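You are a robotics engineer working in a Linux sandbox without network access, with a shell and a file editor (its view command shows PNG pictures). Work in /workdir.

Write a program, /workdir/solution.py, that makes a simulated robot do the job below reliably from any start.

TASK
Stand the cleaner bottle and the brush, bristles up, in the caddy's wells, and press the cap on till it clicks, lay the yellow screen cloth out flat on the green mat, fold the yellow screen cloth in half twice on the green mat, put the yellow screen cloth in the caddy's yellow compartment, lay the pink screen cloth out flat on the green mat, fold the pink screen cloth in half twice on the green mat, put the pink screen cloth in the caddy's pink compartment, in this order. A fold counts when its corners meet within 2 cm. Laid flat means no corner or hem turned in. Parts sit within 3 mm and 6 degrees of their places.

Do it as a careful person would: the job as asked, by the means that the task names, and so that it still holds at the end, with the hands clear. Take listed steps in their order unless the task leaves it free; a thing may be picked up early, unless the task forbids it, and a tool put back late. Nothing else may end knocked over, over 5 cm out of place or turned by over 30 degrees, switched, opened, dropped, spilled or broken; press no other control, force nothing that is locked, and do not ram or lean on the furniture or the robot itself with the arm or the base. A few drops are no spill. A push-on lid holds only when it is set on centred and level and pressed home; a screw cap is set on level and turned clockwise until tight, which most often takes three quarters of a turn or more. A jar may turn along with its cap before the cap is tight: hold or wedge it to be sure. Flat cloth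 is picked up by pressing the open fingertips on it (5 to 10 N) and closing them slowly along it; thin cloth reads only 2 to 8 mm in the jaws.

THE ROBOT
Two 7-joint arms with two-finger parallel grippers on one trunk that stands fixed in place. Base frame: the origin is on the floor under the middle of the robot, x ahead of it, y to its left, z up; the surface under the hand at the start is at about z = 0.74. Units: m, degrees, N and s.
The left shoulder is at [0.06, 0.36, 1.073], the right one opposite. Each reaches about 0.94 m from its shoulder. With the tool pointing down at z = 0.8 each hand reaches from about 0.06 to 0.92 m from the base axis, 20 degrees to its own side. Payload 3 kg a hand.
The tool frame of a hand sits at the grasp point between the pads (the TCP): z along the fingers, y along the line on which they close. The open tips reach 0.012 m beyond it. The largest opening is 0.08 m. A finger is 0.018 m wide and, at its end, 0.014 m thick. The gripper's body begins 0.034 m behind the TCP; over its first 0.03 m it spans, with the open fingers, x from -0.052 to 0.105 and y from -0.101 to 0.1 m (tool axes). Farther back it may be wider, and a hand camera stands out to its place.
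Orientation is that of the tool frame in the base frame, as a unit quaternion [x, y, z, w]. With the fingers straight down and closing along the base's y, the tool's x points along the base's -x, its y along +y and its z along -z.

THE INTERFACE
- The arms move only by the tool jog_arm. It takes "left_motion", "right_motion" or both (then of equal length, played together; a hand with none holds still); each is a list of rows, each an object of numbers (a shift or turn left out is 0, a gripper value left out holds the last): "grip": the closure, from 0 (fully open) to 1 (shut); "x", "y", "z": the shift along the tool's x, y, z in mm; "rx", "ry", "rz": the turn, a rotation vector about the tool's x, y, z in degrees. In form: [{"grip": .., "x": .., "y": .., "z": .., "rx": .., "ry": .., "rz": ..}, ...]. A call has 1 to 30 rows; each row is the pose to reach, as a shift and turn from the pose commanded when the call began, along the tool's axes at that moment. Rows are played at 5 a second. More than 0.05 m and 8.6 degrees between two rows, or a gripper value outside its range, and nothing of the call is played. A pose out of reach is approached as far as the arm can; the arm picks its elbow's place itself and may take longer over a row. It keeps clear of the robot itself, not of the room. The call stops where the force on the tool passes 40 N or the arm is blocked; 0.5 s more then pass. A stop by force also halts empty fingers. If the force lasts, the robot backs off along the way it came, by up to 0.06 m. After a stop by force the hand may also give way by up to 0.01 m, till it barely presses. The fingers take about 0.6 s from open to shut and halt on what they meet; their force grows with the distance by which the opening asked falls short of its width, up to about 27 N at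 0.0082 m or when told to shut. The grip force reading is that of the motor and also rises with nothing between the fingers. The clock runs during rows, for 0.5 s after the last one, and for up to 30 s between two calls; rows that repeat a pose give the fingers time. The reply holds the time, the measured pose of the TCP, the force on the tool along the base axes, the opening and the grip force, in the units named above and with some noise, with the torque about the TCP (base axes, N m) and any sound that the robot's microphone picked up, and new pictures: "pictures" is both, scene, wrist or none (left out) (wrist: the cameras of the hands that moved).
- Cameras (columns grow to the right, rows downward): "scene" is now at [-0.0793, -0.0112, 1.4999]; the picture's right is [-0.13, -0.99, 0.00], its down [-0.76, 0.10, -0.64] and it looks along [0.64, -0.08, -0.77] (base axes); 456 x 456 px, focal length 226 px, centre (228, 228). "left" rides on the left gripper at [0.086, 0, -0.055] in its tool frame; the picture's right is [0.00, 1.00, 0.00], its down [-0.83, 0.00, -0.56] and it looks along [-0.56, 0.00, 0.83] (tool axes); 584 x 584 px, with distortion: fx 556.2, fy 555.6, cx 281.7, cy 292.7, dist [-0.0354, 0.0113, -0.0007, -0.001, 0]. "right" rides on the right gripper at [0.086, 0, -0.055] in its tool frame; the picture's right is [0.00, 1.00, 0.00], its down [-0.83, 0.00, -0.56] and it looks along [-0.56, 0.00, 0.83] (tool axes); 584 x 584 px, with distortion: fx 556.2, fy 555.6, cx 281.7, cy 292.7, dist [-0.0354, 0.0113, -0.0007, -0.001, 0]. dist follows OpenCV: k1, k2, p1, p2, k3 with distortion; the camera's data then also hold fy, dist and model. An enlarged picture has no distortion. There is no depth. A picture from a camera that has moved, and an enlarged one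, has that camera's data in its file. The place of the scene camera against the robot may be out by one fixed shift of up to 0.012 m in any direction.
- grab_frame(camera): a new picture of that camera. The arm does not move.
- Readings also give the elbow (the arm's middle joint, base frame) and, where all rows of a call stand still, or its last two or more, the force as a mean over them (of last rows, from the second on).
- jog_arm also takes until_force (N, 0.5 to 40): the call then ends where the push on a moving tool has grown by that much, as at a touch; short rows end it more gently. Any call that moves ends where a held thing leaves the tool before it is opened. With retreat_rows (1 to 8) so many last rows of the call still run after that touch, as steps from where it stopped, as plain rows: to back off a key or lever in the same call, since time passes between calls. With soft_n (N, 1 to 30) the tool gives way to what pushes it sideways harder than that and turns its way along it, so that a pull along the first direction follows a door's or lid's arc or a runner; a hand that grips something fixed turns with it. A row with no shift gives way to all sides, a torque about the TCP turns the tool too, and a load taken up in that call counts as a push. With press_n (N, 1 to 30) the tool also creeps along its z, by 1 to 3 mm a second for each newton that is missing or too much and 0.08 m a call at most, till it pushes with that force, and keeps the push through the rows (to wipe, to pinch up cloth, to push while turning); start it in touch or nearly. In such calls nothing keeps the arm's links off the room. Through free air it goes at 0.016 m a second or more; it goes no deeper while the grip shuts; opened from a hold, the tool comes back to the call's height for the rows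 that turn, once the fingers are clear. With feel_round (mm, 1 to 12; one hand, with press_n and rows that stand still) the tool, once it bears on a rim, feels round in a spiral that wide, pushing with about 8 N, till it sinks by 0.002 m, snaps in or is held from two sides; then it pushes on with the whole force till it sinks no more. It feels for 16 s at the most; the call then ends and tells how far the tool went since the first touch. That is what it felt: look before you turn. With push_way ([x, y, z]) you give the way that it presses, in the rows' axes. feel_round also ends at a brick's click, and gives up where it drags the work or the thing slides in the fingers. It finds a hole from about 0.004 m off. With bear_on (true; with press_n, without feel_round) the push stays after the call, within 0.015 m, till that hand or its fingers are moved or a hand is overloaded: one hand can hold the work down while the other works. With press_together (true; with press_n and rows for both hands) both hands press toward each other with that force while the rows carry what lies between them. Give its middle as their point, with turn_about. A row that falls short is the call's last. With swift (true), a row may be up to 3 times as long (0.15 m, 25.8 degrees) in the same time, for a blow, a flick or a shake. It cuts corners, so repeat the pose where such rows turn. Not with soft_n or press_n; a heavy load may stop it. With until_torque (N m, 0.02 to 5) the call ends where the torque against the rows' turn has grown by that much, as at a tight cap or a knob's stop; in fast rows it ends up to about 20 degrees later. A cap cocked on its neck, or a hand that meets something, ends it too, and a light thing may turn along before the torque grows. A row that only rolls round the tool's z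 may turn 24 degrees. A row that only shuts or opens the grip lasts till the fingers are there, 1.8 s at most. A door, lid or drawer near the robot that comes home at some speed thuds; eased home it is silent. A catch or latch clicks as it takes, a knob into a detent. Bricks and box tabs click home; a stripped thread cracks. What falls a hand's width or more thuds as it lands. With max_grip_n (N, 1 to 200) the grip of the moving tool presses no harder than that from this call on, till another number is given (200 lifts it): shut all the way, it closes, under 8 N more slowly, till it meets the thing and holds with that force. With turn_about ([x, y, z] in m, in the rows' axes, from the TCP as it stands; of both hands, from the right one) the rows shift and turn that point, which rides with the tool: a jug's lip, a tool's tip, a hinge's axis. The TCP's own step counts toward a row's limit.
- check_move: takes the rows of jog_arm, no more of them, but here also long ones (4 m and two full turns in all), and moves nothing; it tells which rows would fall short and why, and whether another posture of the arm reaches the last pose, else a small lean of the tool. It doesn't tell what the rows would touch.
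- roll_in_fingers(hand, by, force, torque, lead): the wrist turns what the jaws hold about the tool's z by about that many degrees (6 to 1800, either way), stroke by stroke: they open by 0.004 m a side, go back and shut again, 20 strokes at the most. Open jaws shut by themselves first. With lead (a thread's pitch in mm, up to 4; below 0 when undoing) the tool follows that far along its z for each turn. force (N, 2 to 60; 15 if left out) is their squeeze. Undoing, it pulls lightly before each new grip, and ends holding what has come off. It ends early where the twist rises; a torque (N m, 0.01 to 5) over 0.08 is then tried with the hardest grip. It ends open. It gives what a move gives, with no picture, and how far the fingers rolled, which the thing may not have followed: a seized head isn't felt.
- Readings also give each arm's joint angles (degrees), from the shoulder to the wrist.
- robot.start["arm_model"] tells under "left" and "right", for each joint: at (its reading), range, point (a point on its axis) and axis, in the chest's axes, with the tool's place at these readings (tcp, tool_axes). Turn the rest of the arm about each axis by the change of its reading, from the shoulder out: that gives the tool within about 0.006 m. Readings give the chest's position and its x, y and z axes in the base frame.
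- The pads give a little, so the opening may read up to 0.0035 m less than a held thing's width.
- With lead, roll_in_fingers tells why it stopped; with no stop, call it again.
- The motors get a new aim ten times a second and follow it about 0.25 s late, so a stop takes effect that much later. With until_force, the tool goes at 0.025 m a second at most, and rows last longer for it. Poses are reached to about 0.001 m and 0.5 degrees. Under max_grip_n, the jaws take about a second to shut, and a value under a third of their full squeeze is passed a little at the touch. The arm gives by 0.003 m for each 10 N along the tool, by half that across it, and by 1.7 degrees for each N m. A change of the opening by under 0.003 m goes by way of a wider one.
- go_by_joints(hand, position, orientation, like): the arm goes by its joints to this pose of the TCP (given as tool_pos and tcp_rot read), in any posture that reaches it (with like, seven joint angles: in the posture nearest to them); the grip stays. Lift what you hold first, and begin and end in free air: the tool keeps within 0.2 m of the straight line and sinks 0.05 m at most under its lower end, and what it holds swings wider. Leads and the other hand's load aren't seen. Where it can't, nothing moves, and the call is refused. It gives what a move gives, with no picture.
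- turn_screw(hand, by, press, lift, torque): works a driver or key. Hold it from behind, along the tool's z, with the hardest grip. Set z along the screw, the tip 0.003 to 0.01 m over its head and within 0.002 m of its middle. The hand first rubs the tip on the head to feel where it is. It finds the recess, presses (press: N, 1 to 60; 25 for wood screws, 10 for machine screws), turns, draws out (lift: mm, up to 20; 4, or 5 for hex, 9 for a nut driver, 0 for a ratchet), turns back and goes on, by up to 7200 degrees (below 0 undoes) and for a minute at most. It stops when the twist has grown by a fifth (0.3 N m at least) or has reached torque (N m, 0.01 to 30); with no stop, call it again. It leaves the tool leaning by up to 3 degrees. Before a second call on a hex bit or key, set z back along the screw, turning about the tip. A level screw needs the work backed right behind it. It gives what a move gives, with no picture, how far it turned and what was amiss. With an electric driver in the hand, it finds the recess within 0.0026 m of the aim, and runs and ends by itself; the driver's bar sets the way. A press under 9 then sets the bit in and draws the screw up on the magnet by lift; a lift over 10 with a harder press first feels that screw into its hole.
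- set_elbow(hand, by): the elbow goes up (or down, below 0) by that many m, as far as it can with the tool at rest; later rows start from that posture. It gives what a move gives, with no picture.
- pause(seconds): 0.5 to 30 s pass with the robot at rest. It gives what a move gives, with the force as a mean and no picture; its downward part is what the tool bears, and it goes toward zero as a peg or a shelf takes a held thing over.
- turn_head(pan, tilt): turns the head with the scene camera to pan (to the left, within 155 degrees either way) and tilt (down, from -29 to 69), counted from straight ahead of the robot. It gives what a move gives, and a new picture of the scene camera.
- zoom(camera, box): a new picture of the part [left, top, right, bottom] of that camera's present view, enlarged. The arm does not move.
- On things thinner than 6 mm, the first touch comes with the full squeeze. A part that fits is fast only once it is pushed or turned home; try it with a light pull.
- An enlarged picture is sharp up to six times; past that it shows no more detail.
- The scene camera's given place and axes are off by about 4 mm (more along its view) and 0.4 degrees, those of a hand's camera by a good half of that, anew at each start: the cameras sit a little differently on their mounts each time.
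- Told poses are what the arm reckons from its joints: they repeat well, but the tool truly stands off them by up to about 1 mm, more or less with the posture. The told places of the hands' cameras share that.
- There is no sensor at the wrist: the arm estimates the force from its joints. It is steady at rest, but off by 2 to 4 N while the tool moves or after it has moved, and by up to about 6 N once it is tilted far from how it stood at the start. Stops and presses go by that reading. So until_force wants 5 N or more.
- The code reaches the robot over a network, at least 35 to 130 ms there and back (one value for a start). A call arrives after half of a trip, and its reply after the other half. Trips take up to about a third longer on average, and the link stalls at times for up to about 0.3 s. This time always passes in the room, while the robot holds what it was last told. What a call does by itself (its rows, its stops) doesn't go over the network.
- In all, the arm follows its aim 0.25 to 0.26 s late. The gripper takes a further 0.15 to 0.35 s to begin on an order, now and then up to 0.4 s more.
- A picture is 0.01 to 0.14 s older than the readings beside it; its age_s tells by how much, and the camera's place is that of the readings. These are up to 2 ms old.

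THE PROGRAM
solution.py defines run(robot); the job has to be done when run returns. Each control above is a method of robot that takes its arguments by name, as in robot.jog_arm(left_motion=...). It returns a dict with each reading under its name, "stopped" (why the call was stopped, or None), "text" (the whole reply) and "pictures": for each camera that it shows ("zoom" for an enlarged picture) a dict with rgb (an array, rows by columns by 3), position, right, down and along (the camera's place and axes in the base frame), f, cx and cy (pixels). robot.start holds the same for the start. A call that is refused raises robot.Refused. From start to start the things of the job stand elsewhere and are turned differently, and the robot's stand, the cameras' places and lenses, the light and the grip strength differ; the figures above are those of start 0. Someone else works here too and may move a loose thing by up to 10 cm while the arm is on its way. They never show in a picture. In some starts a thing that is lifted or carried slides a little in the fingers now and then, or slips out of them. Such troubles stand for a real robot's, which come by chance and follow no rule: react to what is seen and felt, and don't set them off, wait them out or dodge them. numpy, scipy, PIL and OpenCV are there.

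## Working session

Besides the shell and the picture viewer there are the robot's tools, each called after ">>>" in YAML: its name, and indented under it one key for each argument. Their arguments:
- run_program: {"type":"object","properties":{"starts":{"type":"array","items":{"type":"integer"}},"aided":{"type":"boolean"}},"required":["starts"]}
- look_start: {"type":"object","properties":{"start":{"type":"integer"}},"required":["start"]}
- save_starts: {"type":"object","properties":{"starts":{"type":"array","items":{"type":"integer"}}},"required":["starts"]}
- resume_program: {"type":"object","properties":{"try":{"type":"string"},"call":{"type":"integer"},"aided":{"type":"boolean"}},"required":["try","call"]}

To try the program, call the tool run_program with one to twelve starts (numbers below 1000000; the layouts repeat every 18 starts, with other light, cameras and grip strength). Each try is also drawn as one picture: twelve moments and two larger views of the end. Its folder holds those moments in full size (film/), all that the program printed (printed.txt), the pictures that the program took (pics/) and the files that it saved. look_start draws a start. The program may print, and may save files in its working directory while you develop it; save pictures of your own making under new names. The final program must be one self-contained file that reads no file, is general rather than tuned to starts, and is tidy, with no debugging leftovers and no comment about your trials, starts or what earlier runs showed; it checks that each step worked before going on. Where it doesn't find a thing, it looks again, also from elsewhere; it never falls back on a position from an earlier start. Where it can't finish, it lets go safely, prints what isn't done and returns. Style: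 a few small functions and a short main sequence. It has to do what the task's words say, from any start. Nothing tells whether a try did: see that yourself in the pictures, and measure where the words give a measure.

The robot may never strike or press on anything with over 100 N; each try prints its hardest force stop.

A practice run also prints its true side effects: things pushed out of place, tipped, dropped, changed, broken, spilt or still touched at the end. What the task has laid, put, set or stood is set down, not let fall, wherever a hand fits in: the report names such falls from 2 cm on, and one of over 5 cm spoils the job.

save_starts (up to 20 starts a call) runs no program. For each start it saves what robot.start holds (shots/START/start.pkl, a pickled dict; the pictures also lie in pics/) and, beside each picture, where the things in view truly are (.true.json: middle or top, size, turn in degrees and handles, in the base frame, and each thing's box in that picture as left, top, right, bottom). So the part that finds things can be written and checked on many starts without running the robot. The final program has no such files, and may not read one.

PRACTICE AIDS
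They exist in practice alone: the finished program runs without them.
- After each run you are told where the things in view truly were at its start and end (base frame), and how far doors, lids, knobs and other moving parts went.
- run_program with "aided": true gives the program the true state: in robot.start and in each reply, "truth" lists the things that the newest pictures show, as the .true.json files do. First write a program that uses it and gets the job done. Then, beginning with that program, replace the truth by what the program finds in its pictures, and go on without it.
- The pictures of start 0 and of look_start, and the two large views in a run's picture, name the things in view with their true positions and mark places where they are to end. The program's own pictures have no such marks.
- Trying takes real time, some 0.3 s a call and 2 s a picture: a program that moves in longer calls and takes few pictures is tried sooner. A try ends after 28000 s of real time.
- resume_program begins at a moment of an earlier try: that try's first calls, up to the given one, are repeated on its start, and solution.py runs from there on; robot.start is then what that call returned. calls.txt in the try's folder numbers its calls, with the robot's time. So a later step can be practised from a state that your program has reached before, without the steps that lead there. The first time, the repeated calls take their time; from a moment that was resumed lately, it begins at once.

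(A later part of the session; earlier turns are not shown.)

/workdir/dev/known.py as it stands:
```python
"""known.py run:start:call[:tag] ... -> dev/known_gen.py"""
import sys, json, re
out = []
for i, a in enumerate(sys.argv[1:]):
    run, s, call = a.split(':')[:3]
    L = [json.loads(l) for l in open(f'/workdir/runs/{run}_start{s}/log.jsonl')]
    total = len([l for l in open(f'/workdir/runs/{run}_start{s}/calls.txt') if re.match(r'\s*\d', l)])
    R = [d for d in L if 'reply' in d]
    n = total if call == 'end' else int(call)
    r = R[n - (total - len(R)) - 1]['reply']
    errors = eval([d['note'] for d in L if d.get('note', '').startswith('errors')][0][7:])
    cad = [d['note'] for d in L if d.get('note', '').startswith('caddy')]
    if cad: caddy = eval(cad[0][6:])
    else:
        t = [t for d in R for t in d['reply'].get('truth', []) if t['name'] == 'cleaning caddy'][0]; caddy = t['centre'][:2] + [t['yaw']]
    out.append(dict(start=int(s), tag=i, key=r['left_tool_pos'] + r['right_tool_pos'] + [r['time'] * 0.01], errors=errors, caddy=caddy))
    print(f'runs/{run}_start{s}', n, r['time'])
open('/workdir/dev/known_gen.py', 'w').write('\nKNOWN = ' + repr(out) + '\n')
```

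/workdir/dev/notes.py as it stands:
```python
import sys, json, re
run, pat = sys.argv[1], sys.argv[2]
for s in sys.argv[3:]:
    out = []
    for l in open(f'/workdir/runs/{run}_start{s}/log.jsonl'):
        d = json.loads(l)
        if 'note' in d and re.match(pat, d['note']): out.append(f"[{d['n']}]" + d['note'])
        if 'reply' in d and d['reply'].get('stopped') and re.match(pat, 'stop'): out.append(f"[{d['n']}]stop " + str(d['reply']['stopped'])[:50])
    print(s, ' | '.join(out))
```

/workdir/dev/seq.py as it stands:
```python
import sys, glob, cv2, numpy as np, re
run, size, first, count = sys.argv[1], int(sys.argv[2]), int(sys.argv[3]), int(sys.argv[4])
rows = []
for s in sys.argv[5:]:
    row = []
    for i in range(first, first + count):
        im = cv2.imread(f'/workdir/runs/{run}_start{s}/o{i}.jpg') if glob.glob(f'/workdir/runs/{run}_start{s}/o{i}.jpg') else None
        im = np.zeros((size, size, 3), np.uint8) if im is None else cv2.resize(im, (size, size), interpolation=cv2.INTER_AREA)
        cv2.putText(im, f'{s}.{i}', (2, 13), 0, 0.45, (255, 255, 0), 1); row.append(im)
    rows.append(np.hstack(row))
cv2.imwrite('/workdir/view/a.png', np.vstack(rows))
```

```bash
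cd /workdir; cat dev/f3.py dev/hooks.py dev/logger.py dev/mk2.sh dev/devlib.py
```

```text
BASE = dict(over=0.01, h=0.018, back=0.008, tilt=0, grip=20, loosen=0, pics='none')
V = [{}, dict(back=0), dict(back=0.016), dict(tilt=15, back=0.005), dict(tilt=15, back=0), dict(over=0.004, h=0.014), dict(grip=8), dict(loosen=0.008, back=0.006)]
def before_step(bench, name, ring, last):
    if last or bench.state['time'] > 320:
        show(bench, {}, 'end'); return True
    t = truth(bench.robot.last_truth, name + ' screen cloth')
    _S['k'] = (_S['k'] + 1) % len(V)
    P.update(BASE); P.update(V[_S['k']]); P['v'] = f"V{_S['k']}"
    P['pics'] = 'wrist' if area(ring) > 0.6 * SIZE ** 2 else 'none'
    note(bench, 'variant', _S['k'])
    if t and area(ring) > 0.7 * SIZE ** 2 and _S.get('fixes', 0) < 2:
        K = np.array(t['own_corners']); c = K[:, :2].mean(0)
        for i, k in enumerate(K):
            if k[2] >= 0.749 and dist(k, bench.pose('left')) >= 0 and np.linalg.norm(ring - k[:2], axis=1).min() < 0.012 and dist(k, _S.get('held', (9, 9))) > 0.22 and in_reach('left', k):
                out = unit(k[:2] - c); yaw = wrap(heading(out), -80, 180)
                _S['fixes'] = _S.get('fixes', 0) + 1; hold = 1 + 4 * (_S['k'] % 2)
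                bench.move({'left': [(*(k[:2] - out * 0.04), TOUCH + 0.05, yaw, 0, 0), (KEEP, KEEP, TOUCH + 0.004)]}, opening=0)
                bench.move({'left': [(*(k[:2] + out * 0.004), TOUCH + 0.003)]}, speed=0.04)
                bench.jog(left_motion=[{'rz': 0.6 * (j % 2)} for j in range(5 * hold)], press_n=10)
                bench.move({'left': [(KEEP, KEEP, TOUCH + 0.06)]})
                bench.find_cloth(name, c)
                note(bench, 'FIX', hold, k.tolist(), truth(bench.robot.last_truth, name + ' screen cloth')['own_corners'][i])
                break
    return False
_spread = spread
def spread(bench, hold):
    r = _spread(bench, hold)
    _S['held'] = (bench.pose('left')[:2] + bench.pose('right')[:2]) / 2
    return r
def run(robot):
    robot = Logged(robot)
    bench = Bench(robot)
    mx, my = truth(robot.start, 'green mat')['top'][:2]
    bench.mat = (mx - 0.25, mx + 0.25, my + 0.585)
    c = truth(robot.start, 'cleaning caddy')
    bench.caddy = (np.array(c['centre'][:2]), towards(c['yaw'] + 90))
    near, right, left = bench.room()
    bench.calibrate(np.array([near + 0.15, right + 0.14]))
    note(bench, 'errors', {h: e.round(5).tolist() for h, e in bench.errors.items()})
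    heap = lambda n: np.array(truth(robot.start, n + ' screen cloth')['centre'][:2])
    _S['k'] = layout(robot) * 3
    if layout(robot) % 2:
        bench.other = move_aside(bench, 'pink', heap('pink'))
        lay_flat(bench, 'yellow', heap('yellow'), 14)
    else:
        bench.other = move_aside(bench, 'yellow', heap('yellow'), mx - 0.13)
        lay_flat(bench, 'pink', heap('pink'), 14)

def truth(r, name):
    for a in (r.get('truth') or []) if isinstance(r, dict) else (r or []):
        if a['name'] == name: return a
def note(bench, *a):
    bench.robot.note(*a)
_S = {'n': 0}
def seen(bench, name, ring, found):
    plan = bench.plan
    im = np.ascontiguousarray(plan.rgb[..., ::-1])
    px = lambda p: tuple(int(v) for v in plan.pixels(np.asarray(p)[:2])[0])
    for q in ring[::2]: cv2.circle(im, px(q), 0, (255, 255, 255), -1)
    t = truth(bench.robot.last_truth, name + ' screen cloth')
    if t:
        for k in t['own_corners']: cv2.circle(im, px(k), 6, (0, 0, 255), 2)
    for tip in found:
        if tip.corner > 0.2: cv2.putText(im, f'{tip.corner:.1f}', px(tip.at), 0, 0.7, (255, 255, 255), 2)
    Q = quad(ring)
    _S.update(im=im, px=px, name=name, c=(ring.min(0) + ring.max(0)) / 2, txt=f"{t['lies_open'] if t else ''} a{area(ring) / SIZE ** 2:.2f} m{misfit(ring, Q) * 1000:.0f}")
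    bench.robot.note('seen', _S['n'], name, _S['txt'], t and t['own_corners'], side_lengths(Q).round(3).tolist(), round(bench.state['time']))
    np.save(f'ring{_S["n"]}.npy', ring)
def show(bench, spots, text):
    if 'im' not in _S: return
    im, px = _S.pop('im'), _S['px']
    for h, s in spots.items():
        d = towards(s.across) * 0.028
        cv2.line(im, px(s.at - d), px(s.at + d), (255, 0, 0) if h == 'left' else (255, 255, 0), 4)
    u, v = np.clip(px(_S['c']), 240, im.shape[0] - 240)
    im = np.ascontiguousarray(im[v - 240:v + 240, u - 240:u + 240][::-1, ::-1]) if False else np.ascontiguousarray(im[v - 240:v + 240, u - 240:u + 240])
    cv2.putText(im, _S['txt'] + ' ' + text, (5, 470), 0, 0.9, (255, 255, 255), 2)
    cv2.imwrite(f'o{_S["n"]}.jpg', im)
    bench.robot.note('act', _S['n'], text)
    _S['n'] += 1
MATS = {0:(.657,-.225),1:(.557,-.075),2:(.657,-.175),3:(.607,-.075),4:(.607,-.125),5:(.707,-.075),6:(.657,-.125),7:(.507,-.075),8:(.657,-.175),9:(.607,-.125),10:(.607,-.025),11:(.607,-.125),12:(.657,-.025),13:(.707,-.075),14:(.557,-.075),15:(.657,-.075),16:(.607,-.025),17:(.557,-.175)}
def resumed(robot):
    """Bench for a resumed try; KNOWN is generated by dev/known.py."""
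    robot = Logged(robot); bench = Bench(robot)
    p = np.r_[robot.start['left_tool_pos'], robot.start['right_tool_pos'], robot.start['time'] * 0.01]
    k = min(KNOWN, key=lambda k: np.abs(np.array(k['key']) - p).sum())
    mx, my = MATS[k['start'] % 18]
    bench.mat = (mx - 0.25, mx + 0.25, my + 0.585); bench.caddy = (np.array(k['caddy'][:2]), towards(k['caddy'][2] + 90))
    bench.errors = {h: np.array(e) for h, e in k['errors'].items()}
    note(bench, 'errors', k['errors']); note(bench, 'caddy', k['caddy'])
    return robot, bench, k['start'], k['tag']

import json as _json, time as _time
class Logged:
    """Development wrapper: writes every call and reply to log.jsonl."""
    def __init__(self, robot):
        self._r = robot; self.start = robot.start; self.Refused = robot.Refused
        self._f = open('log.jsonl', 'w'); self._n = 0; self.last_truth = robot.start.get('truth')
    def note(self, *a):
        self._f.write(_json.dumps({'note': ' '.join(str(x) for x in a), 'n': self._n}) + '\n'); self._f.flush()
    def __getattr__(self, name):
        fn = getattr(self._r, name)
        def call(**kw):
            r = fn(**kw)
            self._n += 1
            if r.get('truth'): self.last_truth = r['truth']
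            d = {k: v for k, v in r.items() if k not in ('pictures', 'truth', 'arm_model')}
            if r.get('truth'): d['truth'] = [t for t in r['truth'] if 'shirt' not in t['name']]
            a = {k: (v if not k.endswith('_motion') else [len(v), v[-1]]) for k, v in kw.items()}
            self._f.write(_json.dumps({'n': self._n, 'call': name, 'args': a, 'reply': d, 'pics': list(r.get('pictures') or {})}, default=lambda o: np.asarray(o).tolist()) + '\n'); self._f.flush()
            return r
        return call

def layout(robot):
    L = {0: [0.689, -0.432], 1: [0.597, -0.235], 2: [0.675, -0.334], 3: [0.591, -0.241], 4: [0.638, -0.298], 5: [0.726, -0.244], 6: [0.636, -0.284], 7: [0.521, -0.233], 8: [0.7, -0.334], 9: [0.605, -0.295], 10: [0.677, -0.184], 11: [0.591, -0.297], 12: [0.635, -0.235], 13: [0.727, -0.235], 14: [0.576, -0.256], 15: [0.693, -0.237], 16: [0.58, -0.187], 17: [0.58, -0.352]}
    c = [a for a in robot.start['truth'] if a['name'] == 'cleaning caddy'][0]['centre'][:2]
    return min(L, key=lambda i: abs(L[i][0] - c[0]) + abs(L[i][1] - c[1]))
#!/bin/bash
cd /workdir/dev; cat core.py cam.py cloth.py skills.py $( [ -f kit.py ] && echo kit.py ) logger.py hooks.py "$@" > ../solution.py; python3 -m py_compile ../solution.py; date

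def project(pic, pts):
    pts = np.atleast_2d(pts) - pic['position']
    c = pts @ np.array([pic['right'], pic['down'], pic['along']]).T
    x, y = c[:, 0] / c[:, 2], c[:, 1] / c[:, 2]
    if pic.get('dist') is not None:
        k1, k2, p1, p2, k3 = pic['dist']
        r2 = x * x + y * y
        k = 1 + r2 * (k1 + r2 * (k2 + r2 * k3))
        x, y = x * k + 2 * p1 * x * y + p2 * (r2 + 2 * x * x), y * k + p1 * (r2 + 2 * y * y) + 2 * p2 * x * y
    return np.c_[pic['f'] * x + pic['cx'], pic.get('fy', pic['f']) * y + pic['cy']]

def truth(r, name):
    for a in r.get('truth') or []:
        if a['name'] == name: return a
Z0 = TABLE
def own(r, name):
    a = truth(r, name + ' screen cloth')
    return np.array(a['own_corners']), a['lies_open']

def top_pose(c, yaw, height=0.47, pitch=-8):
    R = attitude(yaw, pitch)
    along = R.apply([-0.56, 0, 0.83])
    cam = np.array([c[0], c[1], TABLE]) - along * height / -along[2]
    return [*(cam - R.apply([0.086, 0, -0.055])), yaw, pitch, 0]

def dev_look(arms, c, name, tag, height=0.47):
    r = arms.move({h: [top_pose(c, -90 * SIDE[h], height)] for h in SIDE}, opening=0.08, pictures='wrist')
    box = (c[0] - 0.22, c[0] + 0.22, c[1] - 0.22, c[1] + 0.22)
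    K, op = own(r, name)
    arms.robot.note(tag, K.tolist(), op)
    ims = []
    for h in SIDE:
        im = np.ascontiguousarray(ortho(r['pictures'][h], box)[..., ::-1])
        for k in K: cv2.circle(im, (int((k[1] - box[2]) / RES), int((k[0] - box[0]) / RES)), 4, (0, 0, 255), 1)
        cv2.putText(im, f'{op}', (5, 40), 0, 0.6, (255, 255, 255), 1)
        ims.append(im)
    cv2.imwrite(tag + '.png', ims[0]); cv2.imwrite(tag + 'r.png', ims[1])
    return K, op

def dev_pinch(arms, spots, opening=0.044, press=7, close=8, settle=4, z=TOUCH + 0.004, pictures=None, **kw):
    arms.move({h: [[*q[:2], TOUCH + 0.07, *q[2:]], [*q[:2], z]] for h, q in spots.items()}, opening=opening)
    gs = [closure(opening)] * settle + list(np.linspace(closure(opening), 1, close + 1)[1:]) + [1, 1, 1]
    rows = [{'grip': float(g), 'x': 0.2 * (i % 2)} for i, g in enumerate(gs)]
    if pictures: kw['pictures'] = pictures
    return arms.jog(**{h + '_motion': rows for h in spots}, press_n=press, **kw)

def press_rows(arms, hand, opens, shift):
    """opens: opening per row; shift: xy shift reached as the opening goes from its first to its last value (one row later)."""
    q0 = arms.pose(hand)
    part = (np.array(opens) - opens[0]) / (opens[-1] - opens[0])
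    part = np.r_[0, part[:-1]]
    path = [np.r_[q0[:2] + t * np.asarray(shift), q0[2:]] for t in part]
    if not np.any(shift):
        for i, q in enumerate(path): q[3] += 0.6 * ((len(path) - 1 - i) % 2)
    rows = arms.rows(hand, path, None)
    for i, (row, o) in enumerate(zip(rows, opens)):
        row['grip'] = closure(o)
    return rows

def pinch(arms, spots, opening, shifts=None, press=7, close=6, settle=4, z=TOUCH + 0.004, **kw):
    arms.move({h: [[*q[:2], TOUCH + 0.06, *q[2:]], [*q[:2], z]] for h, q in spots.items()}, opening=opening)
    opens = [opening] * settle + list(np.linspace(opening, 0, close + 1)[1:]) + [0, 0]
    return arms.jog(**{h + '_motion': press_rows(arms, h, opens, shifts[h] if shifts else (0, 0)) for h in spots}, press_n=press, **kw)

def spread_open(arms, shifts, opening, press=4, steps=4, **kw):
    opens = [0] * 3 + list(np.linspace(0, opening, steps + 1)[1:]) + [opening] * 2
    return arms.jog(**{h + '_motion': press_rows(arms, h, opens, shifts[h]) for h in shifts}, press_n=press, **kw)

def quad(ring):
    """Corners, counter-clockwise, of the four straight sides that fit an outline."""
    box = cv2.boxPoints(cv2.minAreaRect(ring.astype(np.float32))).astype(float)
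    if cross(box[1] - box[0], box[2] - box[1]) < 0:
        box = box[::-1]
    lines = []
    for a, b in zip(box, np.roll(box, -1, axis=0)):
        along, length = unit(b - a), dist(a, b)
        t, depth = (ring - a) @ along / length, cross(along, ring - a)
        near = ring[(t > 0.1) & (t < 0.9) & (depth < 0.05)]
        lines.append(cv2.fitLine(near.astype(np.float32) * 1000, cv2.DIST_L1, 0, 0.01, 0.001).ravel())
    return np.array([(p[2:] + p[:2] * cross(q[2:] - p[2:], q[:2]) / cross(p[:2], q[:2])) / 1000
                     for p, q in zip(np.roll(lines, 1, axis=0), lines)])

def dev_quad(arms, c, name, tag):
    K, op = dev_look(arms, c, name, tag)
    box = (c[0] - 0.22, c[0] + 0.22, c[1] - 0.22, c[1] + 0.22)
    Q = [quad(outline(colour_mask(ortho(arms.state['pictures'][h], box, TABLE + 0.002), name), box)) for h in SIDE]
    Q[1] = np.array([Q[1][np.argmin(np.linalg.norm(Q[1] - q, axis=1))] for q in Q[0]])
    print(tag, K.tolist(), op, 'sides', np.linalg.norm(np.diff(np.r_[Q[0], Q[0][:1]], axis=0), axis=1).round(3))
    return (Q[0] + Q[1]) / 2

def pair(mid, angle, gap, z, pitch=0):
    u = towards(angle - 90)
    return {h: (*(np.asarray(mid) - SIDE[h] * u * gap / 2), z, angle - 90 * SIDE[h], pitch) for h in SIDE}
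def pairs(*ps):
    return {h: [p[h] for p in ps] for h in SIDE}

def fold(arms, L, R, angle, spine, d, pitch, op, inset=0.016, pics=None):
    a0 = wrap(heading(R - L) + 90); gap = dist(L, R) - 2 * inset; c = (L + R) / 2
    sp = {h: [q[0], q[1], q[3], q[4]] for h, q in pair(c, a0, gap + 0.007 * (pitch > 0), 0, pitch).items()}
    gap += 0.007 * (pitch > 0)
    r = pinch(arms, sp, op, press=8, close=8, z=TOUCH + 0.007, pictures=pics or 'none', max_grip_n=200)
    w0 = r['left_width'], r['right_width']
    r = arms.move(pairs(pair(c, a0, gap, 0.90, pitch)), speed=0.12, smooth=3, opening=0, max_grip_n=20, pictures=pics or 'none')
    print('w', w0, r['left_width'], r['right_width'])
    end = spine - d * op * 0.4
    arms.move(pairs(*[pair(end - d * back, angle, gap, z, pitch) for back, z in ((0.21, 0.90), (0.16, 0.86), (0.03, 0.775), (0, TOUCH + 0.007))]), speed=0.1, smooth=4, pictures=pics or 'none')
    arms.move({h: [arms.pose(h)] for h in SIDE}, opening=0.07, pictures=pics or 'none')
    arms.move(pairs(pair(end, angle, gap, 0.84, pitch)))
```

>>> run_program:
  starts: [0,1,2,3,4,5,6,7,8,13,14,17]
  aided: true

```text
start 0: the program ran to its end; ended at 338 s after 123 calls; force stops 0; side effects: none; picture: runs/024_start0/film.png
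truly, at the start (base frame, m): cleaning caddy middle [0.689, -0.432, 0.758], turned -89.0 degrees; screen cleaner bottle middle [0.639, -0.433, 0.803], turned -89.0 degrees; dusting brush middle [0.738, -0.372, 0.791], turned -89.0 degrees; bottle cap middle [0.543, -0.369, 0.76], turned 91.0 degrees; yellow screen cloth middle [0.539, 0.208, 0.758], its own corners [[0.478, 0.139, 0.741], [0.527, 0.214, 0.741], [0.584, 0.308, 0.741], [0.621, 0.235, 0.753]], 21% lying open; green mat top [0.657, -0.225, 0.74], turned -90.0 degrees; caddy's yellow compartment top [0.591, -0.407, 0.744], turned -89.0 degrees; pink screen cloth middle [0.832, 0.233, 0.762], its own corners [[0.754, 0.172, 0.772], [0.758, 0.3, 0.741], [0.788, 0.345, 0.754], [0.906, 0.177, 0.754]], 26% lying open; caddy's pink compartment top [0.785, -0.404, 0.744], turned -89.0 degrees; orange t-shirt middle [0.621, -0.696, 0.793], its own corners (two of the hem, then the upper outer ends) [[0.741, -0.676, 0.795], [0.738, -0.741, 0.79], [0.65, -0.767, 0.791], [0.655, -0.625, 0.793]], the middle of its top edge [0.746, -0.697, 0.789], 28% lying open; folded orange t-shirt middle [0.63, -0.703, 0.771], turned -89.0 degrees; folded orange t-shirt middle [0.639, -0.698, 0.75], turned -91.0 degrees
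truly, at the end (base frame, m): cleaning caddy middle [0.689, -0.432, 0.758], turned -89.0 degrees; screen cleaner bottle middle [0.639, -0.433, 0.803], turned -89.0 degrees; dusting brush middle [0.738, -0.372, 0.791], turned -89.0 degrees; bottle cap middle [0.543, -0.369, 0.76], turned 91.0 degrees; yellow screen cloth middle [0.541, 0.221, 0.754], its own corners [[0.466, 0.147, 0.741], [0.521, 0.218, 0.741], [0.58, 0.325, 0.741], [0.639, 0.239, 0.753]], 24% lying open; green mat top [0.657, -0.225, 0.74], turned -90.0 degrees; caddy's yellow compartment top [0.591, -0.407, 0.744], turned -89.0 degrees; pink screen cloth middle [0.557, 0.006, 0.742], its own corners [[0.685, -0.127, 0.741], [0.431, -0.151, 0.741], [0.395, 0.142, 0.741], [0.67, 0.139, 0.741]], 96% lying open; orange t-shirt middle [0.621, -0.696, 0.793], its own corners (two of the hem, then the upper outer ends) [[0.741, -0.676, 0.795], [0.738, -0.741, 0.79], [0.65, -0.767, 0.791], [0.655, -0.625, 0.793]], the middle of its top edge [0.746, -0.697, 0.789], 28% lying open; folded orange t-shirt middle [0.63, -0.703, 0.771], turned -89.0 degrees; folded orange t-shirt middle [0.639, -0.698, 0.75], turned -91.0 degrees

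start 1: the program ran to its end; ended at 326 s after 126 calls; force stops 1, the hardest at 40 N; side effects: none; picture: runs/024_start1/film.png
truly, at the start (base frame, m): cleaning caddy middle [0.597, -0.235, 0.758], turned -82.0 degrees; screen cleaner bottle middle [0.547, -0.242, 0.803], turned -82.0 degrees; dusting brush middle [0.638, -0.168, 0.791], turned -82.0 degrees; bottle cap middle [0.444, -0.191, 0.76], turned 98.0 degrees; yellow screen cloth middle [0.438, 0.358, 0.758], its own corners [[0.378, 0.289, 0.741], [0.427, 0.364, 0.741], [0.484, 0.458, 0.741], [0.521, 0.385, 0.753]], 21% lying open; green mat top [0.557, -0.075, 0.74], turned -90.0 degrees; caddy's yellow compartment top [0.497, -0.222, 0.744], turned -82.0 degrees; pink screen cloth middle [0.72, 0.359, 0.76], its own corners [[0.653, 0.307, 0.777], [0.654, 0.413, 0.741], [0.693, 0.491, 0.765], [0.781, 0.287, 0.759]], 30% lying open; caddy's pink compartment top [0.689, -0.194, 0.744], turned -82.0 degrees; orange t-shirt middle [0.521, -0.546, 0.793], its own corners (two of the hem, then the upper outer ends) [[0.641, -0.526, 0.795], [0.637, -0.591, 0.79], [0.55, -0.617, 0.791], [0.555, -0.475, 0.793]], the middle of its top edge [0.646, -0.547, 0.789], 28% lying open
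truly, at the end (base frame, m): cleaning caddy middle [0.597, -0.235, 0.758], turned -82.0 degrees; screen cleaner bottle middle [0.547, -0.242, 0.803], turned -82.0 degrees; dusting brush middle [0.638, -0.168, 0.791], turned -82.0 degrees; bottle cap middle [0.444, -0.191, 0.76], turned 98.0 degrees; yellow screen cloth middle [0.546, 0.11, 0.742], its own corners [[0.689, -0.037, 0.741], [0.463, -0.028, 0.743], [0.462, 0.247, 0.741], [0.689, 0.257, 0.741]], 86% lying open; green mat top [0.557, -0.075, 0.74], turned -90.0 degrees; caddy's yellow compartment top [0.497, -0.222, 0.744], turned -82.0 degrees; pink screen cloth middle [0.7, 0.449, 0.758], its own corners [[0.613, 0.445, 0.763], [0.701, 0.514, 0.741], [0.691, 0.432, 0.741], [0.707, 0.413, 0.762]], 19% lying open; caddy's pink compartment top [0.689, -0.194, 0.744], turned -82.0 degrees; orange t-shirt middle [0.521, -0.546, 0.793], its own corners (two of the hem, then the upper outer ends) [[0.641, -0.526, 0.795], [0.637, -0.591, 0.79], [0.55, -0.617, 0.791], [0.555, -0.475, 0.793]], the middle of its top edge [0.646, -0.547, 0.789], 28% lying open; folded orange t-shirt middle [0.53, -0.553, 0.771], turned -89.0 degrees; folded orange t-shirt middle [0.539, -0.548, 0.75], turned -91.0 degrees

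start 2: the program ran to its end; ended at 334 s after 134 calls; force stops 3, the hardest at 40 N; side effects: none; picture: runs/024_start2/film.png
truly, at the start (base frame, m): cleaning caddy middle [0.675, -0.334, 0.758], turned -80.0 degrees; screen cleaner bottle middle [0.626, -0.342, 0.803], turned -80.0 degrees; dusting brush middle [0.714, -0.266, 0.791], turned -80.0 degrees; bottle cap middle [0.521, -0.295, 0.76], turned 100.0 degrees; yellow screen cloth middle [0.539, 0.258, 0.758], its own corners [[0.479, 0.188, 0.741], [0.527, 0.264, 0.741], [0.584, 0.358, 0.741], [0.621, 0.285, 0.753]], 21% lying open; green mat top [0.657, -0.175, 0.74], turned -90.0 degrees; caddy's yellow compartment top [0.575, -0.324, 0.744], turned -80.0 degrees; pink screen cloth middle [0.824, 0.206, 0.759], its own corners [[0.733, 0.167, 0.765], [0.771, 0.276, 0.741], [0.799, 0.341, 0.743], [0.884, 0.149, 0.741]], 35% lying open; caddy's pink compartment top [0.766, -0.29, 0.744], turned -80.0 degrees; orange t-shirt middle [0.62, -0.647, 0.793], its own corners (two of the hem, then the upper outer ends) [[0.741, -0.626, 0.795], [0.737, -0.691, 0.79], [0.65, -0.718, 0.791], [0.655, -0.575, 0.793]], the middle of its top edge [0.746, -0.647, 0.789], 28% lying open
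truly, at the end (base frame, m): cleaning caddy middle [0.675, -0.334, 0.758], turned -80.0 degrees; screen cleaner bottle middle [0.626, -0.342, 0.803], turned -80.0 degrees; dusting brush middle [0.714, -0.266, 0.791], turned -80.0 degrees; bottle cap middle [0.521, -0.295, 0.76], turned 100.0 degrees; yellow screen cloth middle [0.44, 0.335, 0.756], its own corners [[0.43, 0.253, 0.742], [0.398, 0.358, 0.741], [0.457, 0.353, 0.741], [0.574, 0.323, 0.741]], 26% lying open; green mat top [0.657, -0.175, 0.74], turned -90.0 degrees; caddy's yellow compartment top [0.575, -0.324, 0.744], turned -80.0 degrees; pink screen cloth middle [0.545, 0.2, 0.751], its own corners [[0.521, 0.333, 0.744], [0.582, 0.162, 0.743], [0.543, 0.019, 0.741], [0.468, 0.17, 0.755]], 38% lying open; orange t-shirt middle [0.62, -0.647, 0.793], its own corners (two of the hem, then the upper outer ends) [[0.741, -0.626, 0.795], [0.737, -0.691, 0.79], [0.65, -0.718, 0.791], [0.655, -0.575, 0.793]], the middle of its top edge [0.746, -0.647, 0.789], 28% lying open

start 3: the program ran to its end; ended at 329 s after 136 calls; force stops 2, the hardest at 40 N; side effects: none; picture: runs/024_start3/film.png
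truly, at the start (base frame, m): cleaning caddy middle [0.591, -0.241, 0.758], turned -90.0 degrees; screen cleaner bottle middle [0.541, -0.241, 0.803], turned -90.0 degrees; dusting brush middle [0.641, -0.181, 0.791], turned -90.0 degrees; bottle cap middle [0.446, -0.176, 0.76], turned 90.0 degrees; yellow screen cloth middle [0.489, 0.358, 0.758], its own corners [[0.429, 0.288, 0.741], [0.477, 0.364, 0.741], [0.534, 0.458, 0.741], [0.571, 0.385, 0.753]], 21% lying open; green mat top [0.607, -0.075, 0.74], turned -90.0 degrees; caddy's yellow compartment top [0.494, -0.214, 0.744], turned -90.0 degrees; pink screen cloth middle [0.725, 0.354, 0.761], its own corners [[0.634, 0.305, 0.741], [0.67, 0.413, 0.742], [0.682, 0.453, 0.769], [0.799, 0.278, 0.767]], 27% lying open; caddy's pink compartment top [0.688, -0.214, 0.744], turned -90.0 degrees; orange t-shirt middle [0.57, -0.547, 0.793], its own corners (two of the hem, then the upper outer ends) [[0.691, -0.526, 0.795], [0.687, -0.591, 0.79], [0.6, -0.618, 0.791], [0.605, -0.475, 0.793]], the middle of its top edge [0.696, -0.547, 0.789], 28% lying open; folded orange t-shirt middle [0.58, -0.553, 0.771], turned -89.0 degrees; folded orange t-shirt middle [0.588, -0.548, 0.75], turned -91.0 degrees
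truly, at the end (base frame, m): cleaning caddy middle [0.591, -0.241, 0.758], turned -90.0 degrees; screen cleaner bottle middle [0.541, -0.241, 0.803], turned -90.0 degrees; dusting brush middle [0.69, -0.191, 0.758], turned -106.0 degrees; bottle cap middle [0.446, -0.176, 0.76], turned 90.0 degrees; yellow screen cloth middle [0.576, 0.067, 0.743], its own corners [[0.694, -0.075, 0.741], [0.474, -0.084, 0.741], [0.46, 0.211, 0.741], [0.683, 0.217, 0.741]], 87% lying open; green mat top [0.607, -0.075, 0.74], turned -90.0 degrees; caddy's yellow compartment top [0.494, -0.214, 0.744], turned -90.0 degrees; pink screen cloth middle [0.752, 0.434, 0.756], its own corners [[0.713, 0.381, 0.741], [0.729, 0.419, 0.741], [0.765, 0.501, 0.743], [0.765, 0.44, 0.798]], 17% lying open; caddy's pink compartment top [0.688, -0.214, 0.744], turned -90.0 degrees; orange t-shirt middle [0.57, -0.547, 0.793], its own corners (two of the hem, then the upper outer ends) [[0.691, -0.526, 0.795], [0.687, -0.591, 0.79], [0.6, -0.618, 0.791], [0.605, -0.475, 0.793]], the middle of its top edge [0.696, -0.547, 0.789], 28% lying open; folded orange t-shirt middle [0.58, -0.553, 0.771], turned -89.0 degrees; folded orange t-shirt middle [0.588, -0.548, 0.75], turned -91.0 degrees

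start 4: the program ran to its end; ended at 342 s after 132 calls; force stops 2, the hardest at 40 N; side effects: none; picture: runs/024_start4/film.png
truly, at the start (base frame, m): cleaning caddy middle [0.638, -0.298, 0.758], turned -96.0 degrees; screen cleaner bottle middle [0.588, -0.292, 0.803], turned -96.0 degrees; dusting brush middle [0.694, -0.244, 0.791], turned -96.0 degrees; bottle cap middle [0.501, -0.217, 0.76], turned 84.0 degrees; yellow screen cloth middle [0.489, 0.308, 0.758], its own corners [[0.429, 0.238, 0.741], [0.477, 0.314, 0.741], [0.534, 0.408, 0.741], [0.571, 0.335, 0.753]], 21% lying open; green mat top [0.607, -0.125, 0.74], turned -90.0 degrees; caddy's yellow compartment top [0.545, -0.26, 0.744], turned -96.0 degrees; pink screen cloth middle [0.725, 0.304, 0.761], its own corners [[0.634, 0.255, 0.741], [0.67, 0.363, 0.742], [0.682, 0.403, 0.769], [0.799, 0.228, 0.767]], 27% lying open; caddy's pink compartment top [0.737, -0.282, 0.744], turned -96.0 degrees
truly, at the end (base frame, m): cleaning caddy middle [0.638, -0.298, 0.758], turned -96.0 degrees; screen cleaner bottle middle [0.588, -0.292, 0.803], turned -96.0 degrees; dusting brush middle [0.694, -0.244, 0.791], turned -96.0 degrees; bottle cap middle [0.501, -0.217, 0.76], turned 84.0 degrees; yellow screen cloth middle [0.671, 0.077, 0.751], its own corners [[0.722, -0.012, 0.741], [0.578, 0.022, 0.746], [0.765, 0.107, 0.751], [0.756, 0.056, 0.741]], 32% lying open; green mat top [0.607, -0.125, 0.74], turned -90.0 degrees; caddy's yellow compartment top [0.545, -0.26, 0.744], turned -96.0 degrees; pink screen cloth middle [0.755, -0.047, 0.753], its own corners [[0.676, -0.173, 0.768], [0.777, -0.105, 0.741], [0.827, 0.108, 0.742], [0.701, 0.033, 0.749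]], 31% lying open; caddy's pink compartment top [0.737, -0.282, 0.744], turned -96.0 degrees; orange t-shirt middle [0.57, -0.597, 0.793], its own corners (two of the hem, then the upper outer ends) [[0.691, -0.576, 0.795], [0.687, -0.641, 0.79], [0.6, -0.668, 0.791], [0.605, -0.525, 0.793]], the middle of its top edge [0.696, -0.597, 0.789], 28% lying open; folded orange t-shirt middle [0.58, -0.603, 0.771], turned -89.0 degrees; folded orange t-shirt middle [0.588, -0.598, 0.75], turned -91.0 degrees

start 5: the program ran to its end; ended at 321 s after 123 calls; force stops 0; side effects: none; picture: runs/024_start5/film.png
truly, at the start (base frame, m): cleaning caddy middle [0.726, -0.244, 0.758], turned -95.0 degrees; screen cleaner bottle middle [0.676, -0.24, 0.803], turned -95.0 degrees; dusting brush middle [0.781, -0.188, 0.791], turned -95.0 degrees; bottle cap middle [0.587, -0.168, 0.76], turned 85.0 degrees; yellow screen cloth middle [0.589, 0.358, 0.758], its own corners [[0.529, 0.288, 0.741], [0.577, 0.364, 0.741], [0.634, 0.458, 0.741], [0.671, 0.385, 0.753]], 21% lying open; green mat top [0.707, -0.075, 0.74], turned -90.0 degrees; caddy's yellow compartment top [0.631, -0.209, 0.744], turned -95.0 degrees; pink screen cloth middle [0.825, 0.354, 0.761], its own corners [[0.734, 0.305, 0.741], [0.77, 0.413, 0.742], [0.782, 0.453, 0.769], [0.899, 0.278, 0.767]], 27% lying open; caddy's pink compartment top [0.825, -0.225, 0.744], turned -95.0 degrees; orange t-shirt middle [0.67, -0.547, 0.793], its own corners (two of the hem, then the upper outer ends) [[0.791, -0.526, 0.795], [0.787, -0.591, 0.79], [0.7, -0.618, 0.791], [0.705, -0.475, 0.793]], the middle of its top edge [0.796, -0.547, 0.789], 28% lying open
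truly, at the end (base frame, m): cleaning caddy middle [0.726, -0.244, 0.758], turned -95.0 degrees; screen cleaner bottle middle [0.676, -0.24, 0.803], turned -95.0 degrees; dusting brush middle [0.781, -0.188, 0.791], turned -95.0 degrees; bottle cap middle [0.587, -0.168, 0.76], turned 85.0 degrees; yellow screen cloth middle [0.587, 0.023, 0.748], its own corners [[0.648, -0.08, 0.741], [0.504, -0.065, 0.741], [0.443, 0.164, 0.741], [0.649, 0.13, 0.741]], 69% lying open; green mat top [0.707, -0.075, 0.74], turned -90.0 degrees; caddy's yellow compartment top [0.631, -0.209, 0.744], turned -95.0 degrees; caddy's pink compartment top [0.825, -0.225, 0.744], turned -95.0 degrees; orange t-shirt middle [0.67, -0.547, 0.793], its own corners (two of the hem, then the upper outer ends) [[0.791, -0.526, 0.795], [0.787, -0.591, 0.79], [0.7, -0.618, 0.791], [0.705, -0.475, 0.793]], the middle of its top edge [0.796, -0.547, 0.789], 28% lying open

start 6: the program ran to its end; ended at 335 s after 140 calls; force stops 1, the hardest at 40 N; side effects: none; picture: runs/024_start6/film.png
truly, at the start (base frame, m): cleaning caddy middle [0.636, -0.284, 0.758], turned -89.0 degrees; screen cleaner bottle middle [0.586, -0.285, 0.803], turned -89.0 degrees; dusting brush middle [0.685, -0.223, 0.791], turned -89.0 degrees; bottle cap middle [0.49, -0.222, 0.76], turned 91.0 degrees; yellow screen cloth middle [0.538, 0.308, 0.758], its own corners [[0.478, 0.239, 0.741], [0.527, 0.314, 0.741], [0.584, 0.408, 0.741], [0.621, 0.335, 0.753]], 21% lying open; green mat top [0.657, -0.125, 0.74], turned -90.0 degrees; caddy's yellow compartment top [0.538, -0.259, 0.744], turned -89.0 degrees; pink screen cloth middle [0.819, 0.345, 0.759], its own corners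 [[0.737, 0.296, 0.775], [0.736, 0.402, 0.741], [0.779, 0.456, 0.768], [0.885, 0.268, 0.752]], 30% lying open; caddy's pink compartment top [0.732, -0.255, 0.744], turned -89.0 degrees; orange t-shirt middle [0.621, -0.596, 0.793], its own corners (two of the hem, then the upper outer ends) [[0.741, -0.576, 0.795], [0.737, -0.641, 0.79], [0.65, -0.667, 0.791], [0.655, -0.525, 0.793]], the middle of its top edge [0.746, -0.597, 0.789], 28% lying open; folded orange t-shirt middle [0.63, -0.603, 0.771], turned -89.0 degrees; folded orange t-shirt middle [0.639, -0.598, 0.75], turned -91.0 degrees
truly, at the end (base frame, m): cleaning caddy middle [0.636, -0.284, 0.758], turned -89.0 degrees; screen cleaner bottle middle [0.586, -0.285, 0.803], turned -89.0 degrees; dusting brush middle [0.685, -0.223, 0.791], turned -89.0 degrees; bottle cap middle [0.49, -0.222, 0.76], turned 91.0 degrees; yellow screen cloth middle [0.452, 0.38, 0.756], its own corners [[0.387, 0.304, 0.741], [0.458, 0.385, 0.741], [0.42, 0.449, 0.745], [0.515, 0.454, 0.758]], 20% lying open; green mat top [0.657, -0.125, 0.74], turned -90.0 degrees; caddy's yellow compartment top [0.538, -0.259, 0.744], turned -89.0 degrees; pink screen cloth middle [0.515, 0.204, 0.747], its own corners [[0.481, 0.024, 0.741], [0.493, 0.145, 0.766], [0.573, 0.364, 0.775], [0.626, 0.165, 0.741]], 48% lying open; caddy's pink compartment top [0.732, -0.255, 0.744], turned -89.0 degrees; orange t-shirt middle [0.621, -0.596, 0.793], its own corners (two of the hem, then the upper outer ends) [[0.741, -0.576, 0.795], [0.737, -0.641, 0.79], [0.65, -0.667, 0.791], [0.655, -0.525, 0.793]], the middle of its top edge [0.746, -0.597, 0.789], 28% lying open; folded orange t-shirt middle [0.63, -0.603, 0.771], turned -89.0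 degrees; folded orange t-shirt middle [0.639, -0.598, 0.75], turned -91.0 degrees

start 7: the program ran to its end; ended at 333 s after 125 calls; force stops 0; side effects: none; picture: runs/024_start7/film.png
truly, at the start (base frame, m): cleaning caddy middle [0.521, -0.233, 0.758], turned -89.0 degrees; screen cleaner bottle middle [0.471, -0.234, 0.803], turned -89.0 degrees; dusting brush middle [0.57, -0.172, 0.791], turned -89.0 degrees; bottle cap middle [0.375, -0.17, 0.76], turned 91.0 degrees; yellow screen cloth middle [0.388, 0.358, 0.758], its own corners [[0.328, 0.289, 0.741], [0.377, 0.364, 0.741], [0.434, 0.458, 0.741], [0.471, 0.385, 0.753]], 21% lying open; green mat top [0.507, -0.075, 0.74], turned -90.0 degrees; caddy's yellow compartment top [0.424, -0.207, 0.744], turned -89.0 degrees; pink screen cloth middle [0.702, 0.387, 0.757], its own corners [[0.633, 0.277, 0.742], [0.615, 0.44, 0.741], [0.643, 0.466, 0.742], [0.766, 0.389, 0.741]], 38% lying open; caddy's pink compartment top [0.618, -0.204, 0.744], turned -89.0 degrees
truly, at the end (base frame, m): cleaning caddy middle [0.521, -0.233, 0.758], turned -89.0 degrees; screen cleaner bottle middle [0.471, -0.234, 0.803], turned -89.0 degrees; dusting brush middle [0.543, -0.179, 0.767], turned -72.0 degrees; bottle cap middle [0.375, -0.17, 0.76], turned 91.0 degrees; yellow screen cloth middle [0.521, 0.07, 0.742], its own corners [[0.638, 0.22, 0.741], [0.396, 0.199, 0.741], [0.379, -0.077, 0.741], [0.603, -0.067, 0.745]], 86% lying open; green mat top [0.507, -0.075, 0.74], turned -90.0 degrees; caddy's yellow compartment top [0.424, -0.207, 0.744], turned -89.0 degrees; pink screen cloth middle [0.69, 0.464, 0.755], its own corners [[0.665, 0.388, 0.741], [0.681,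 0.407, 0.741], [0.661, 0.528, 0.743], [0.681, 0.399, 0.749]], 21% lying open; caddy's pink compartment top [0.618, -0.204, 0.744], turned -89.0 degrees; orange t-shirt middle [0.471, -0.547, 0.793], its own corners (two of the hem, then the upper outer ends) [[0.591, -0.526, 0.795], [0.587, -0.591, 0.79], [0.5, -0.617, 0.791], [0.505, -0.475, 0.793]], the middle of its top edge [0.596, -0.547, 0.789], 28% lying open; folded orange t-shirt middle [0.48, -0.553, 0.771], turned -89.0 degrees; folded orange t-shirt middle [0.489, -0.548, 0.75], turned -91.0 degrees

start 8: the program ran to its end; ended at 332 s after 120 calls; force stops 2, the hardest at 40 N; side effects: none; picture: runs/024_start8/film.png
truly, at the start (base frame, m): cleaning caddy middle [0.7, -0.334, 0.758], turned -85.0 degrees; screen cleaner bottle middle [0.651, -0.339, 0.803], turned -85.0 degrees; dusting brush middle [0.745, -0.27, 0.791], turned -85.0 degrees; bottle cap middle [0.55, -0.282, 0.76], turned 95.0 degrees; yellow screen cloth middle [0.538, 0.258, 0.758], its own corners [[0.478, 0.189, 0.741], [0.527, 0.264, 0.741], [0.584, 0.358, 0.741], [0.621, 0.285, 0.753]], 21% lying open; green mat top [0.657, -0.175, 0.74], turned -90.0 degrees; caddy's yellow compartment top [0.602, -0.316, 0.744], turned -85.0 degrees; pink screen cloth middle [0.775, 0.254, 0.761], its own corners [[0.684, 0.205, 0.741], [0.72, 0.313, 0.742], [0.732, 0.354, 0.769], [0.849, 0.178, 0.767]], 27% lying open; caddy's pink compartment top [0.795, -0.299, 0.744], turned -85.0 degrees; orange t-shirt middle [0.621, -0.646, 0.793], its own corners (two of the hem, then the upper outer ends) [[0.741, -0.626, 0.795], [0.737, -0.691, 0.79], [0.65, -0.717, 0.791], [0.655, -0.575, 0.793]], the middle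 of its top edge [0.746, -0.647, 0.789], 28% lying open; folded orange t-shirt middle [0.63, -0.653, 0.771], turned -89.0 degrees
truly, at the end (base frame, m): cleaning caddy middle [0.7, -0.334, 0.758], turned -85.0 degrees; screen cleaner bottle middle [0.651, -0.339, 0.803], turned -85.0 degrees; dusting brush middle [0.745, -0.27, 0.791], turned -85.0 degrees; bottle cap middle [0.55, -0.282, 0.76], turned 95.0 degrees; yellow screen cloth middle [0.442, 0.329, 0.752], its own corners [[0.5, 0.319, 0.741], [0.403, 0.302, 0.741], [0.488, 0.36, 0.741], [0.532, 0.361, 0.742]], 26% lying open; green mat top [0.657, -0.175, 0.74], turned -90.0 degrees; caddy's yellow compartment top [0.602, -0.316, 0.744], turned -85.0 degrees; pink screen cloth middle [0.575, -0.003, 0.743], its own corners [[0.724, 0.129, 0.741], [0.697, -0.12, 0.741], [0.432, -0.151, 0.744], [0.433, 0.145, 0.741]], 89% lying open; caddy's pink compartment top [0.795, -0.299, 0.744], turned -85.0 degrees; orange t-shirt middle [0.621, -0.646, 0.793], its own corners (two of the hem, then the upper outer ends) [[0.741, -0.626, 0.795], [0.737, -0.691, 0.79], [0.65, -0.717, 0.791], [0.655, -0.575, 0.793]], the middle of its top edge [0.746, -0.647, 0.789], 28% lying open; folded orange t-shirt middle [0.63, -0.653, 0.771], turned -89.0 degrees

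start 13: the program ran to its end; ended at 339 s after 133 calls; force stops 0; side effects: none; picture: runs/024_start13/film.png
truly, at the start (base frame, m): cleaning caddy middle [0.727, -0.235, 0.758], turned -80.0 degrees; screen cleaner bottle middle [0.678, -0.244, 0.803], turned -80.0 degrees; dusting brush middle [0.766, -0.168, 0.791], turned -80.0 degrees; bottle cap middle [0.573, -0.195, 0.76], turned 100.0 degrees; yellow screen cloth middle [0.589, 0.358, 0.758], its own corners [[0.529, 0.288, 0.741], [0.577, 0.364, 0.741], [0.634, 0.458, 0.741], [0.671, 0.385, 0.753]], 21% lying open; green mat top [0.707, -0.075, 0.74], turned -90.0 degrees; caddy's yellow compartment top [0.627, -0.225, 0.744], turned -80.0 degrees; pink screen cloth middle [0.825, 0.354, 0.761], its own corners [[0.734, 0.305, 0.741], [0.77, 0.413, 0.742], [0.782, 0.453, 0.769], [0.899, 0.278, 0.767]], 27% lying open; caddy's pink compartment top [0.818, -0.193, 0.744], turned -80.0 degrees
truly, at the end (base frame, m): cleaning caddy middle [0.727, -0.235, 0.758], turned -80.0 degrees; screen cleaner bottle middle [0.678, -0.244, 0.803], turned -80.0 degrees; dusting brush middle [0.766, -0.168, 0.791], turned -80.0 degrees; bottle cap middle [0.573, -0.195, 0.76], turned 100.0 degrees; yellow screen cloth middle [0.619, 0.135, 0.742], its own corners [[0.729, 0.281, 0.741], [0.768, -0.001, 0.744], [0.478, -0.009, 0.741], [0.474, 0.274, 0.752]], 95% lying open; green mat top [0.707, -0.075, 0.74], turned -90.0 degrees; caddy's yellow compartment top [0.627, -0.225, 0.744], turned -80.0 degrees; pink screen cloth middle [0.758, 0.396, 0.756], its own corners [[0.662, 0.356, 0.741], [0.704, 0.421, 0.763], [0.845, 0.444, 0.741], [0.776, 0.436, 0.741]], 23% lying open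; caddy's pink compartment top [0.818, -0.193, 0.744], turned -80.0 degrees

start 14: the program ran to its end; ended at 324 s after 131 calls; force stops 1, the hardest at 40 N; side effects: none; picture: runs/024_start14/film.png
truly, at the start (base frame, m): cleaning caddy middle [0.576, -0.256, 0.758], turned -88.0 degrees; screen cleaner bottle middle [0.526, -0.257, 0.803], turned -88.0 degrees; dusting brush middle [0.624, -0.194, 0.791], turned -88.0 degrees; bottle cap middle [0.429, -0.195, 0.76], turned 92.0 degrees; yellow screen cloth middle [0.439, 0.358, 0.758], its own corners [[0.379, 0.288, 0.741], [0.427, 0.364, 0.741], [0.484, 0.458, 0.741], [0.521, 0.385, 0.753]], 21% lying open; green mat top [0.557, -0.075, 0.74], turned -90.0 degrees; caddy's yellow compartment top [0.479, -0.232, 0.744], turned -88.0 degrees; pink screen cloth middle [0.759, 0.355, 0.758], its own corners [[0.66, 0.337, 0.769], [0.723, 0.44, 0.741], [0.754, 0.485, 0.754], [0.854, 0.242, 0.741]], 36% lying open; caddy's pink compartment top [0.673, -0.226, 0.744], turned -88.0 degrees
truly, at the end (base frame, m): cleaning caddy middle [0.576, -0.256, 0.758], turned -88.0 degrees; screen cleaner bottle middle [0.526, -0.257, 0.803], turned -88.0 degrees; dusting brush middle [0.624, -0.194, 0.791], turned -88.0 degrees; bottle cap middle [0.429, -0.195, 0.76], turned 92.0 degrees; yellow screen cloth middle [0.387, 0.41, 0.757], its own corners [[0.361, 0.309, 0.741], [0.391, 0.429, 0.741], [0.315, 0.47, 0.741], [0.487, 0.398, 0.741]], 21% lying open; green mat top [0.557, -0.075, 0.74], turned -90.0 degrees; caddy's yellow compartment top [0.479, -0.232, 0.744], turned -88.0 degrees; pink screen cloth middle [0.463, 0.258, 0.752], its own corners [[0.446, 0.207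, 0.776], [0.472, 0.113, 0.743], [0.445, 0.167, 0.762], [0.508, 0.348, 0.753]], 35% lying open; caddy's pink compartment top [0.673, -0.226, 0.744], turned -88.0 degrees; orange t-shirt middle [0.52, -0.547, 0.793], its own corners (two of the hem, then the upper outer ends) [[0.641, -0.526, 0.795], [0.637, -0.591, 0.79], [0.55, -0.618, 0.791], [0.555, -0.475, 0.793]], the middle of its top edge [0.646, -0.547, 0.789], 28% lying open; folded orange t-shirt middle [0.53, -0.553, 0.771], turned -89.0 degrees; folded orange t-shirt middle [0.538, -0.548, 0.75], turned -91.0 degrees

start 17: the program ran to its end; ended at 339 s after 129 calls; force stops 0; side effects: none; picture: runs/024_start17/film.png
truly, at the start (base frame, m): cleaning caddy middle [0.58, -0.352, 0.758], turned -83.0 degrees; screen cleaner bottle middle [0.53, -0.358, 0.803], turned -83.0 degrees; dusting brush middle [0.623, -0.287, 0.791], turned -83.0 degrees; bottle cap middle [0.429, -0.304, 0.76], turned 97.0 degrees; yellow screen cloth middle [0.438, 0.258, 0.758], its own corners [[0.378, 0.189, 0.741], [0.427, 0.264, 0.741], [0.484, 0.358, 0.741], [0.521, 0.285, 0.753]], 21% lying open; green mat top [0.557, -0.175, 0.74], turned -90.0 degrees; caddy's yellow compartment top [0.481, -0.336, 0.744], turned -83.0 degrees; pink screen cloth middle [0.723, 0.239, 0.758], its own corners [[0.637, 0.207, 0.777], [0.686, 0.326, 0.741], [0.74, 0.366, 0.744], [0.777, 0.154, 0.741]], 32% lying open; caddy's pink compartment top [0.673, -0.314, 0.744], turned -83.0 degrees; orange t-shirt middle [0.521, -0.646, 0.793], its own corners (two of the hem, then the upper outer ends) [[0.641, -0.626, 0.795], [0.637, -0.691, 0.79], [0.55, -0.717, 0.791], [0.555, -0.575, 0.793]], the middle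 of its top edge [0.646, -0.647, 0.789], 28% lying open; folded orange t-shirt middle [0.53, -0.653, 0.771], turned -89.0 degrees
truly, at the end (base frame, m): cleaning caddy middle [0.58, -0.352, 0.758], turned -83.0 degrees; screen cleaner bottle middle [0.53, -0.358, 0.803], turned -83.0 degrees; dusting brush middle [0.623, -0.287, 0.791], turned -83.0 degrees; bottle cap middle [0.429, -0.304, 0.76], turned 97.0 degrees; yellow screen cloth middle [0.531, 0.015, 0.742], its own corners [[0.594, -0.13, 0.741], [0.37, -0.119, 0.741], [0.409, 0.173, 0.746], [0.68, 0.124, 0.741]], 91% lying open; green mat top [0.557, -0.175, 0.74], turned -90.0 degrees; caddy's yellow compartment top [0.481, -0.336, 0.744], turned -83.0 degrees; pink screen cloth middle [0.658, 0.306, 0.762], its own corners [[0.591, 0.314, 0.741], [0.61, 0.26, 0.742], [0.736, 0.365, 0.746], [0.708, 0.276, 0.741]], 21% lying open; caddy's pink compartment top [0.673, -0.314, 0.744], turned -83.0 degrees; orange t-shirt middle [0.521, -0.646, 0.793], its own corners (two of the hem, then the upper outer ends) [[0.641, -0.626, 0.795], [0.637, -0.691, 0.79], [0.55, -0.717, 0.791], [0.555, -0.575, 0.793]], the middle of its top edge [0.646, -0.647, 0.789], 28% lying open; folded orange t-shirt middle [0.53, -0.653, 0.771], turned -89.0 degrees; folded orange t-shirt middle [0.539, -0.648, 0.75], turned -91.0 degrees
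```

```bash
cd /workdir; python3 dev/seq.py 024 165 0 12 0 1 2 3 4 5 6 7 8 13 14 17; python3 dev/notes.py 024 'MISS|LOST|FIX' 0 1 2 3 4 5 6 7 8 13 14 17 | cut -c1-200
```

```text
0 [86]MISS 0.0033 0.0
1 [96]FIX 5 [0.388, 0.263, 0.751] [0.385, 0.266, 0.746] | [100]MISS 0.0026 0.0
2 
3 
4 
5 
6 [128]MISS 0.0042 0.0 | [136]MISS 0.0034 0.0
7 [28]MISS 0.0036 0.0 | [36]MISS 0.0036 0.0 | [78]MISS 0.0 0.003 | [121]MISS 0.0 0.0034
8 [86]FIX 5 [0.441, -0.151, 0.753] [0.439, -0.155, 0.748]
13 [117]FIX 5 [0.536, 0.275, 0.752] [0.528, 0.285, 0.753] | [121]MISS 0.0 0.0025 | [129]MISS 0.0 0.0025
14 [69]MISS 0.0 0.0027 | [77]MISS 0.0 0.0027
17 [96]FIX 5 [0.649, -0.145, 0.75] [0.652, -0.147, 0.746]
```

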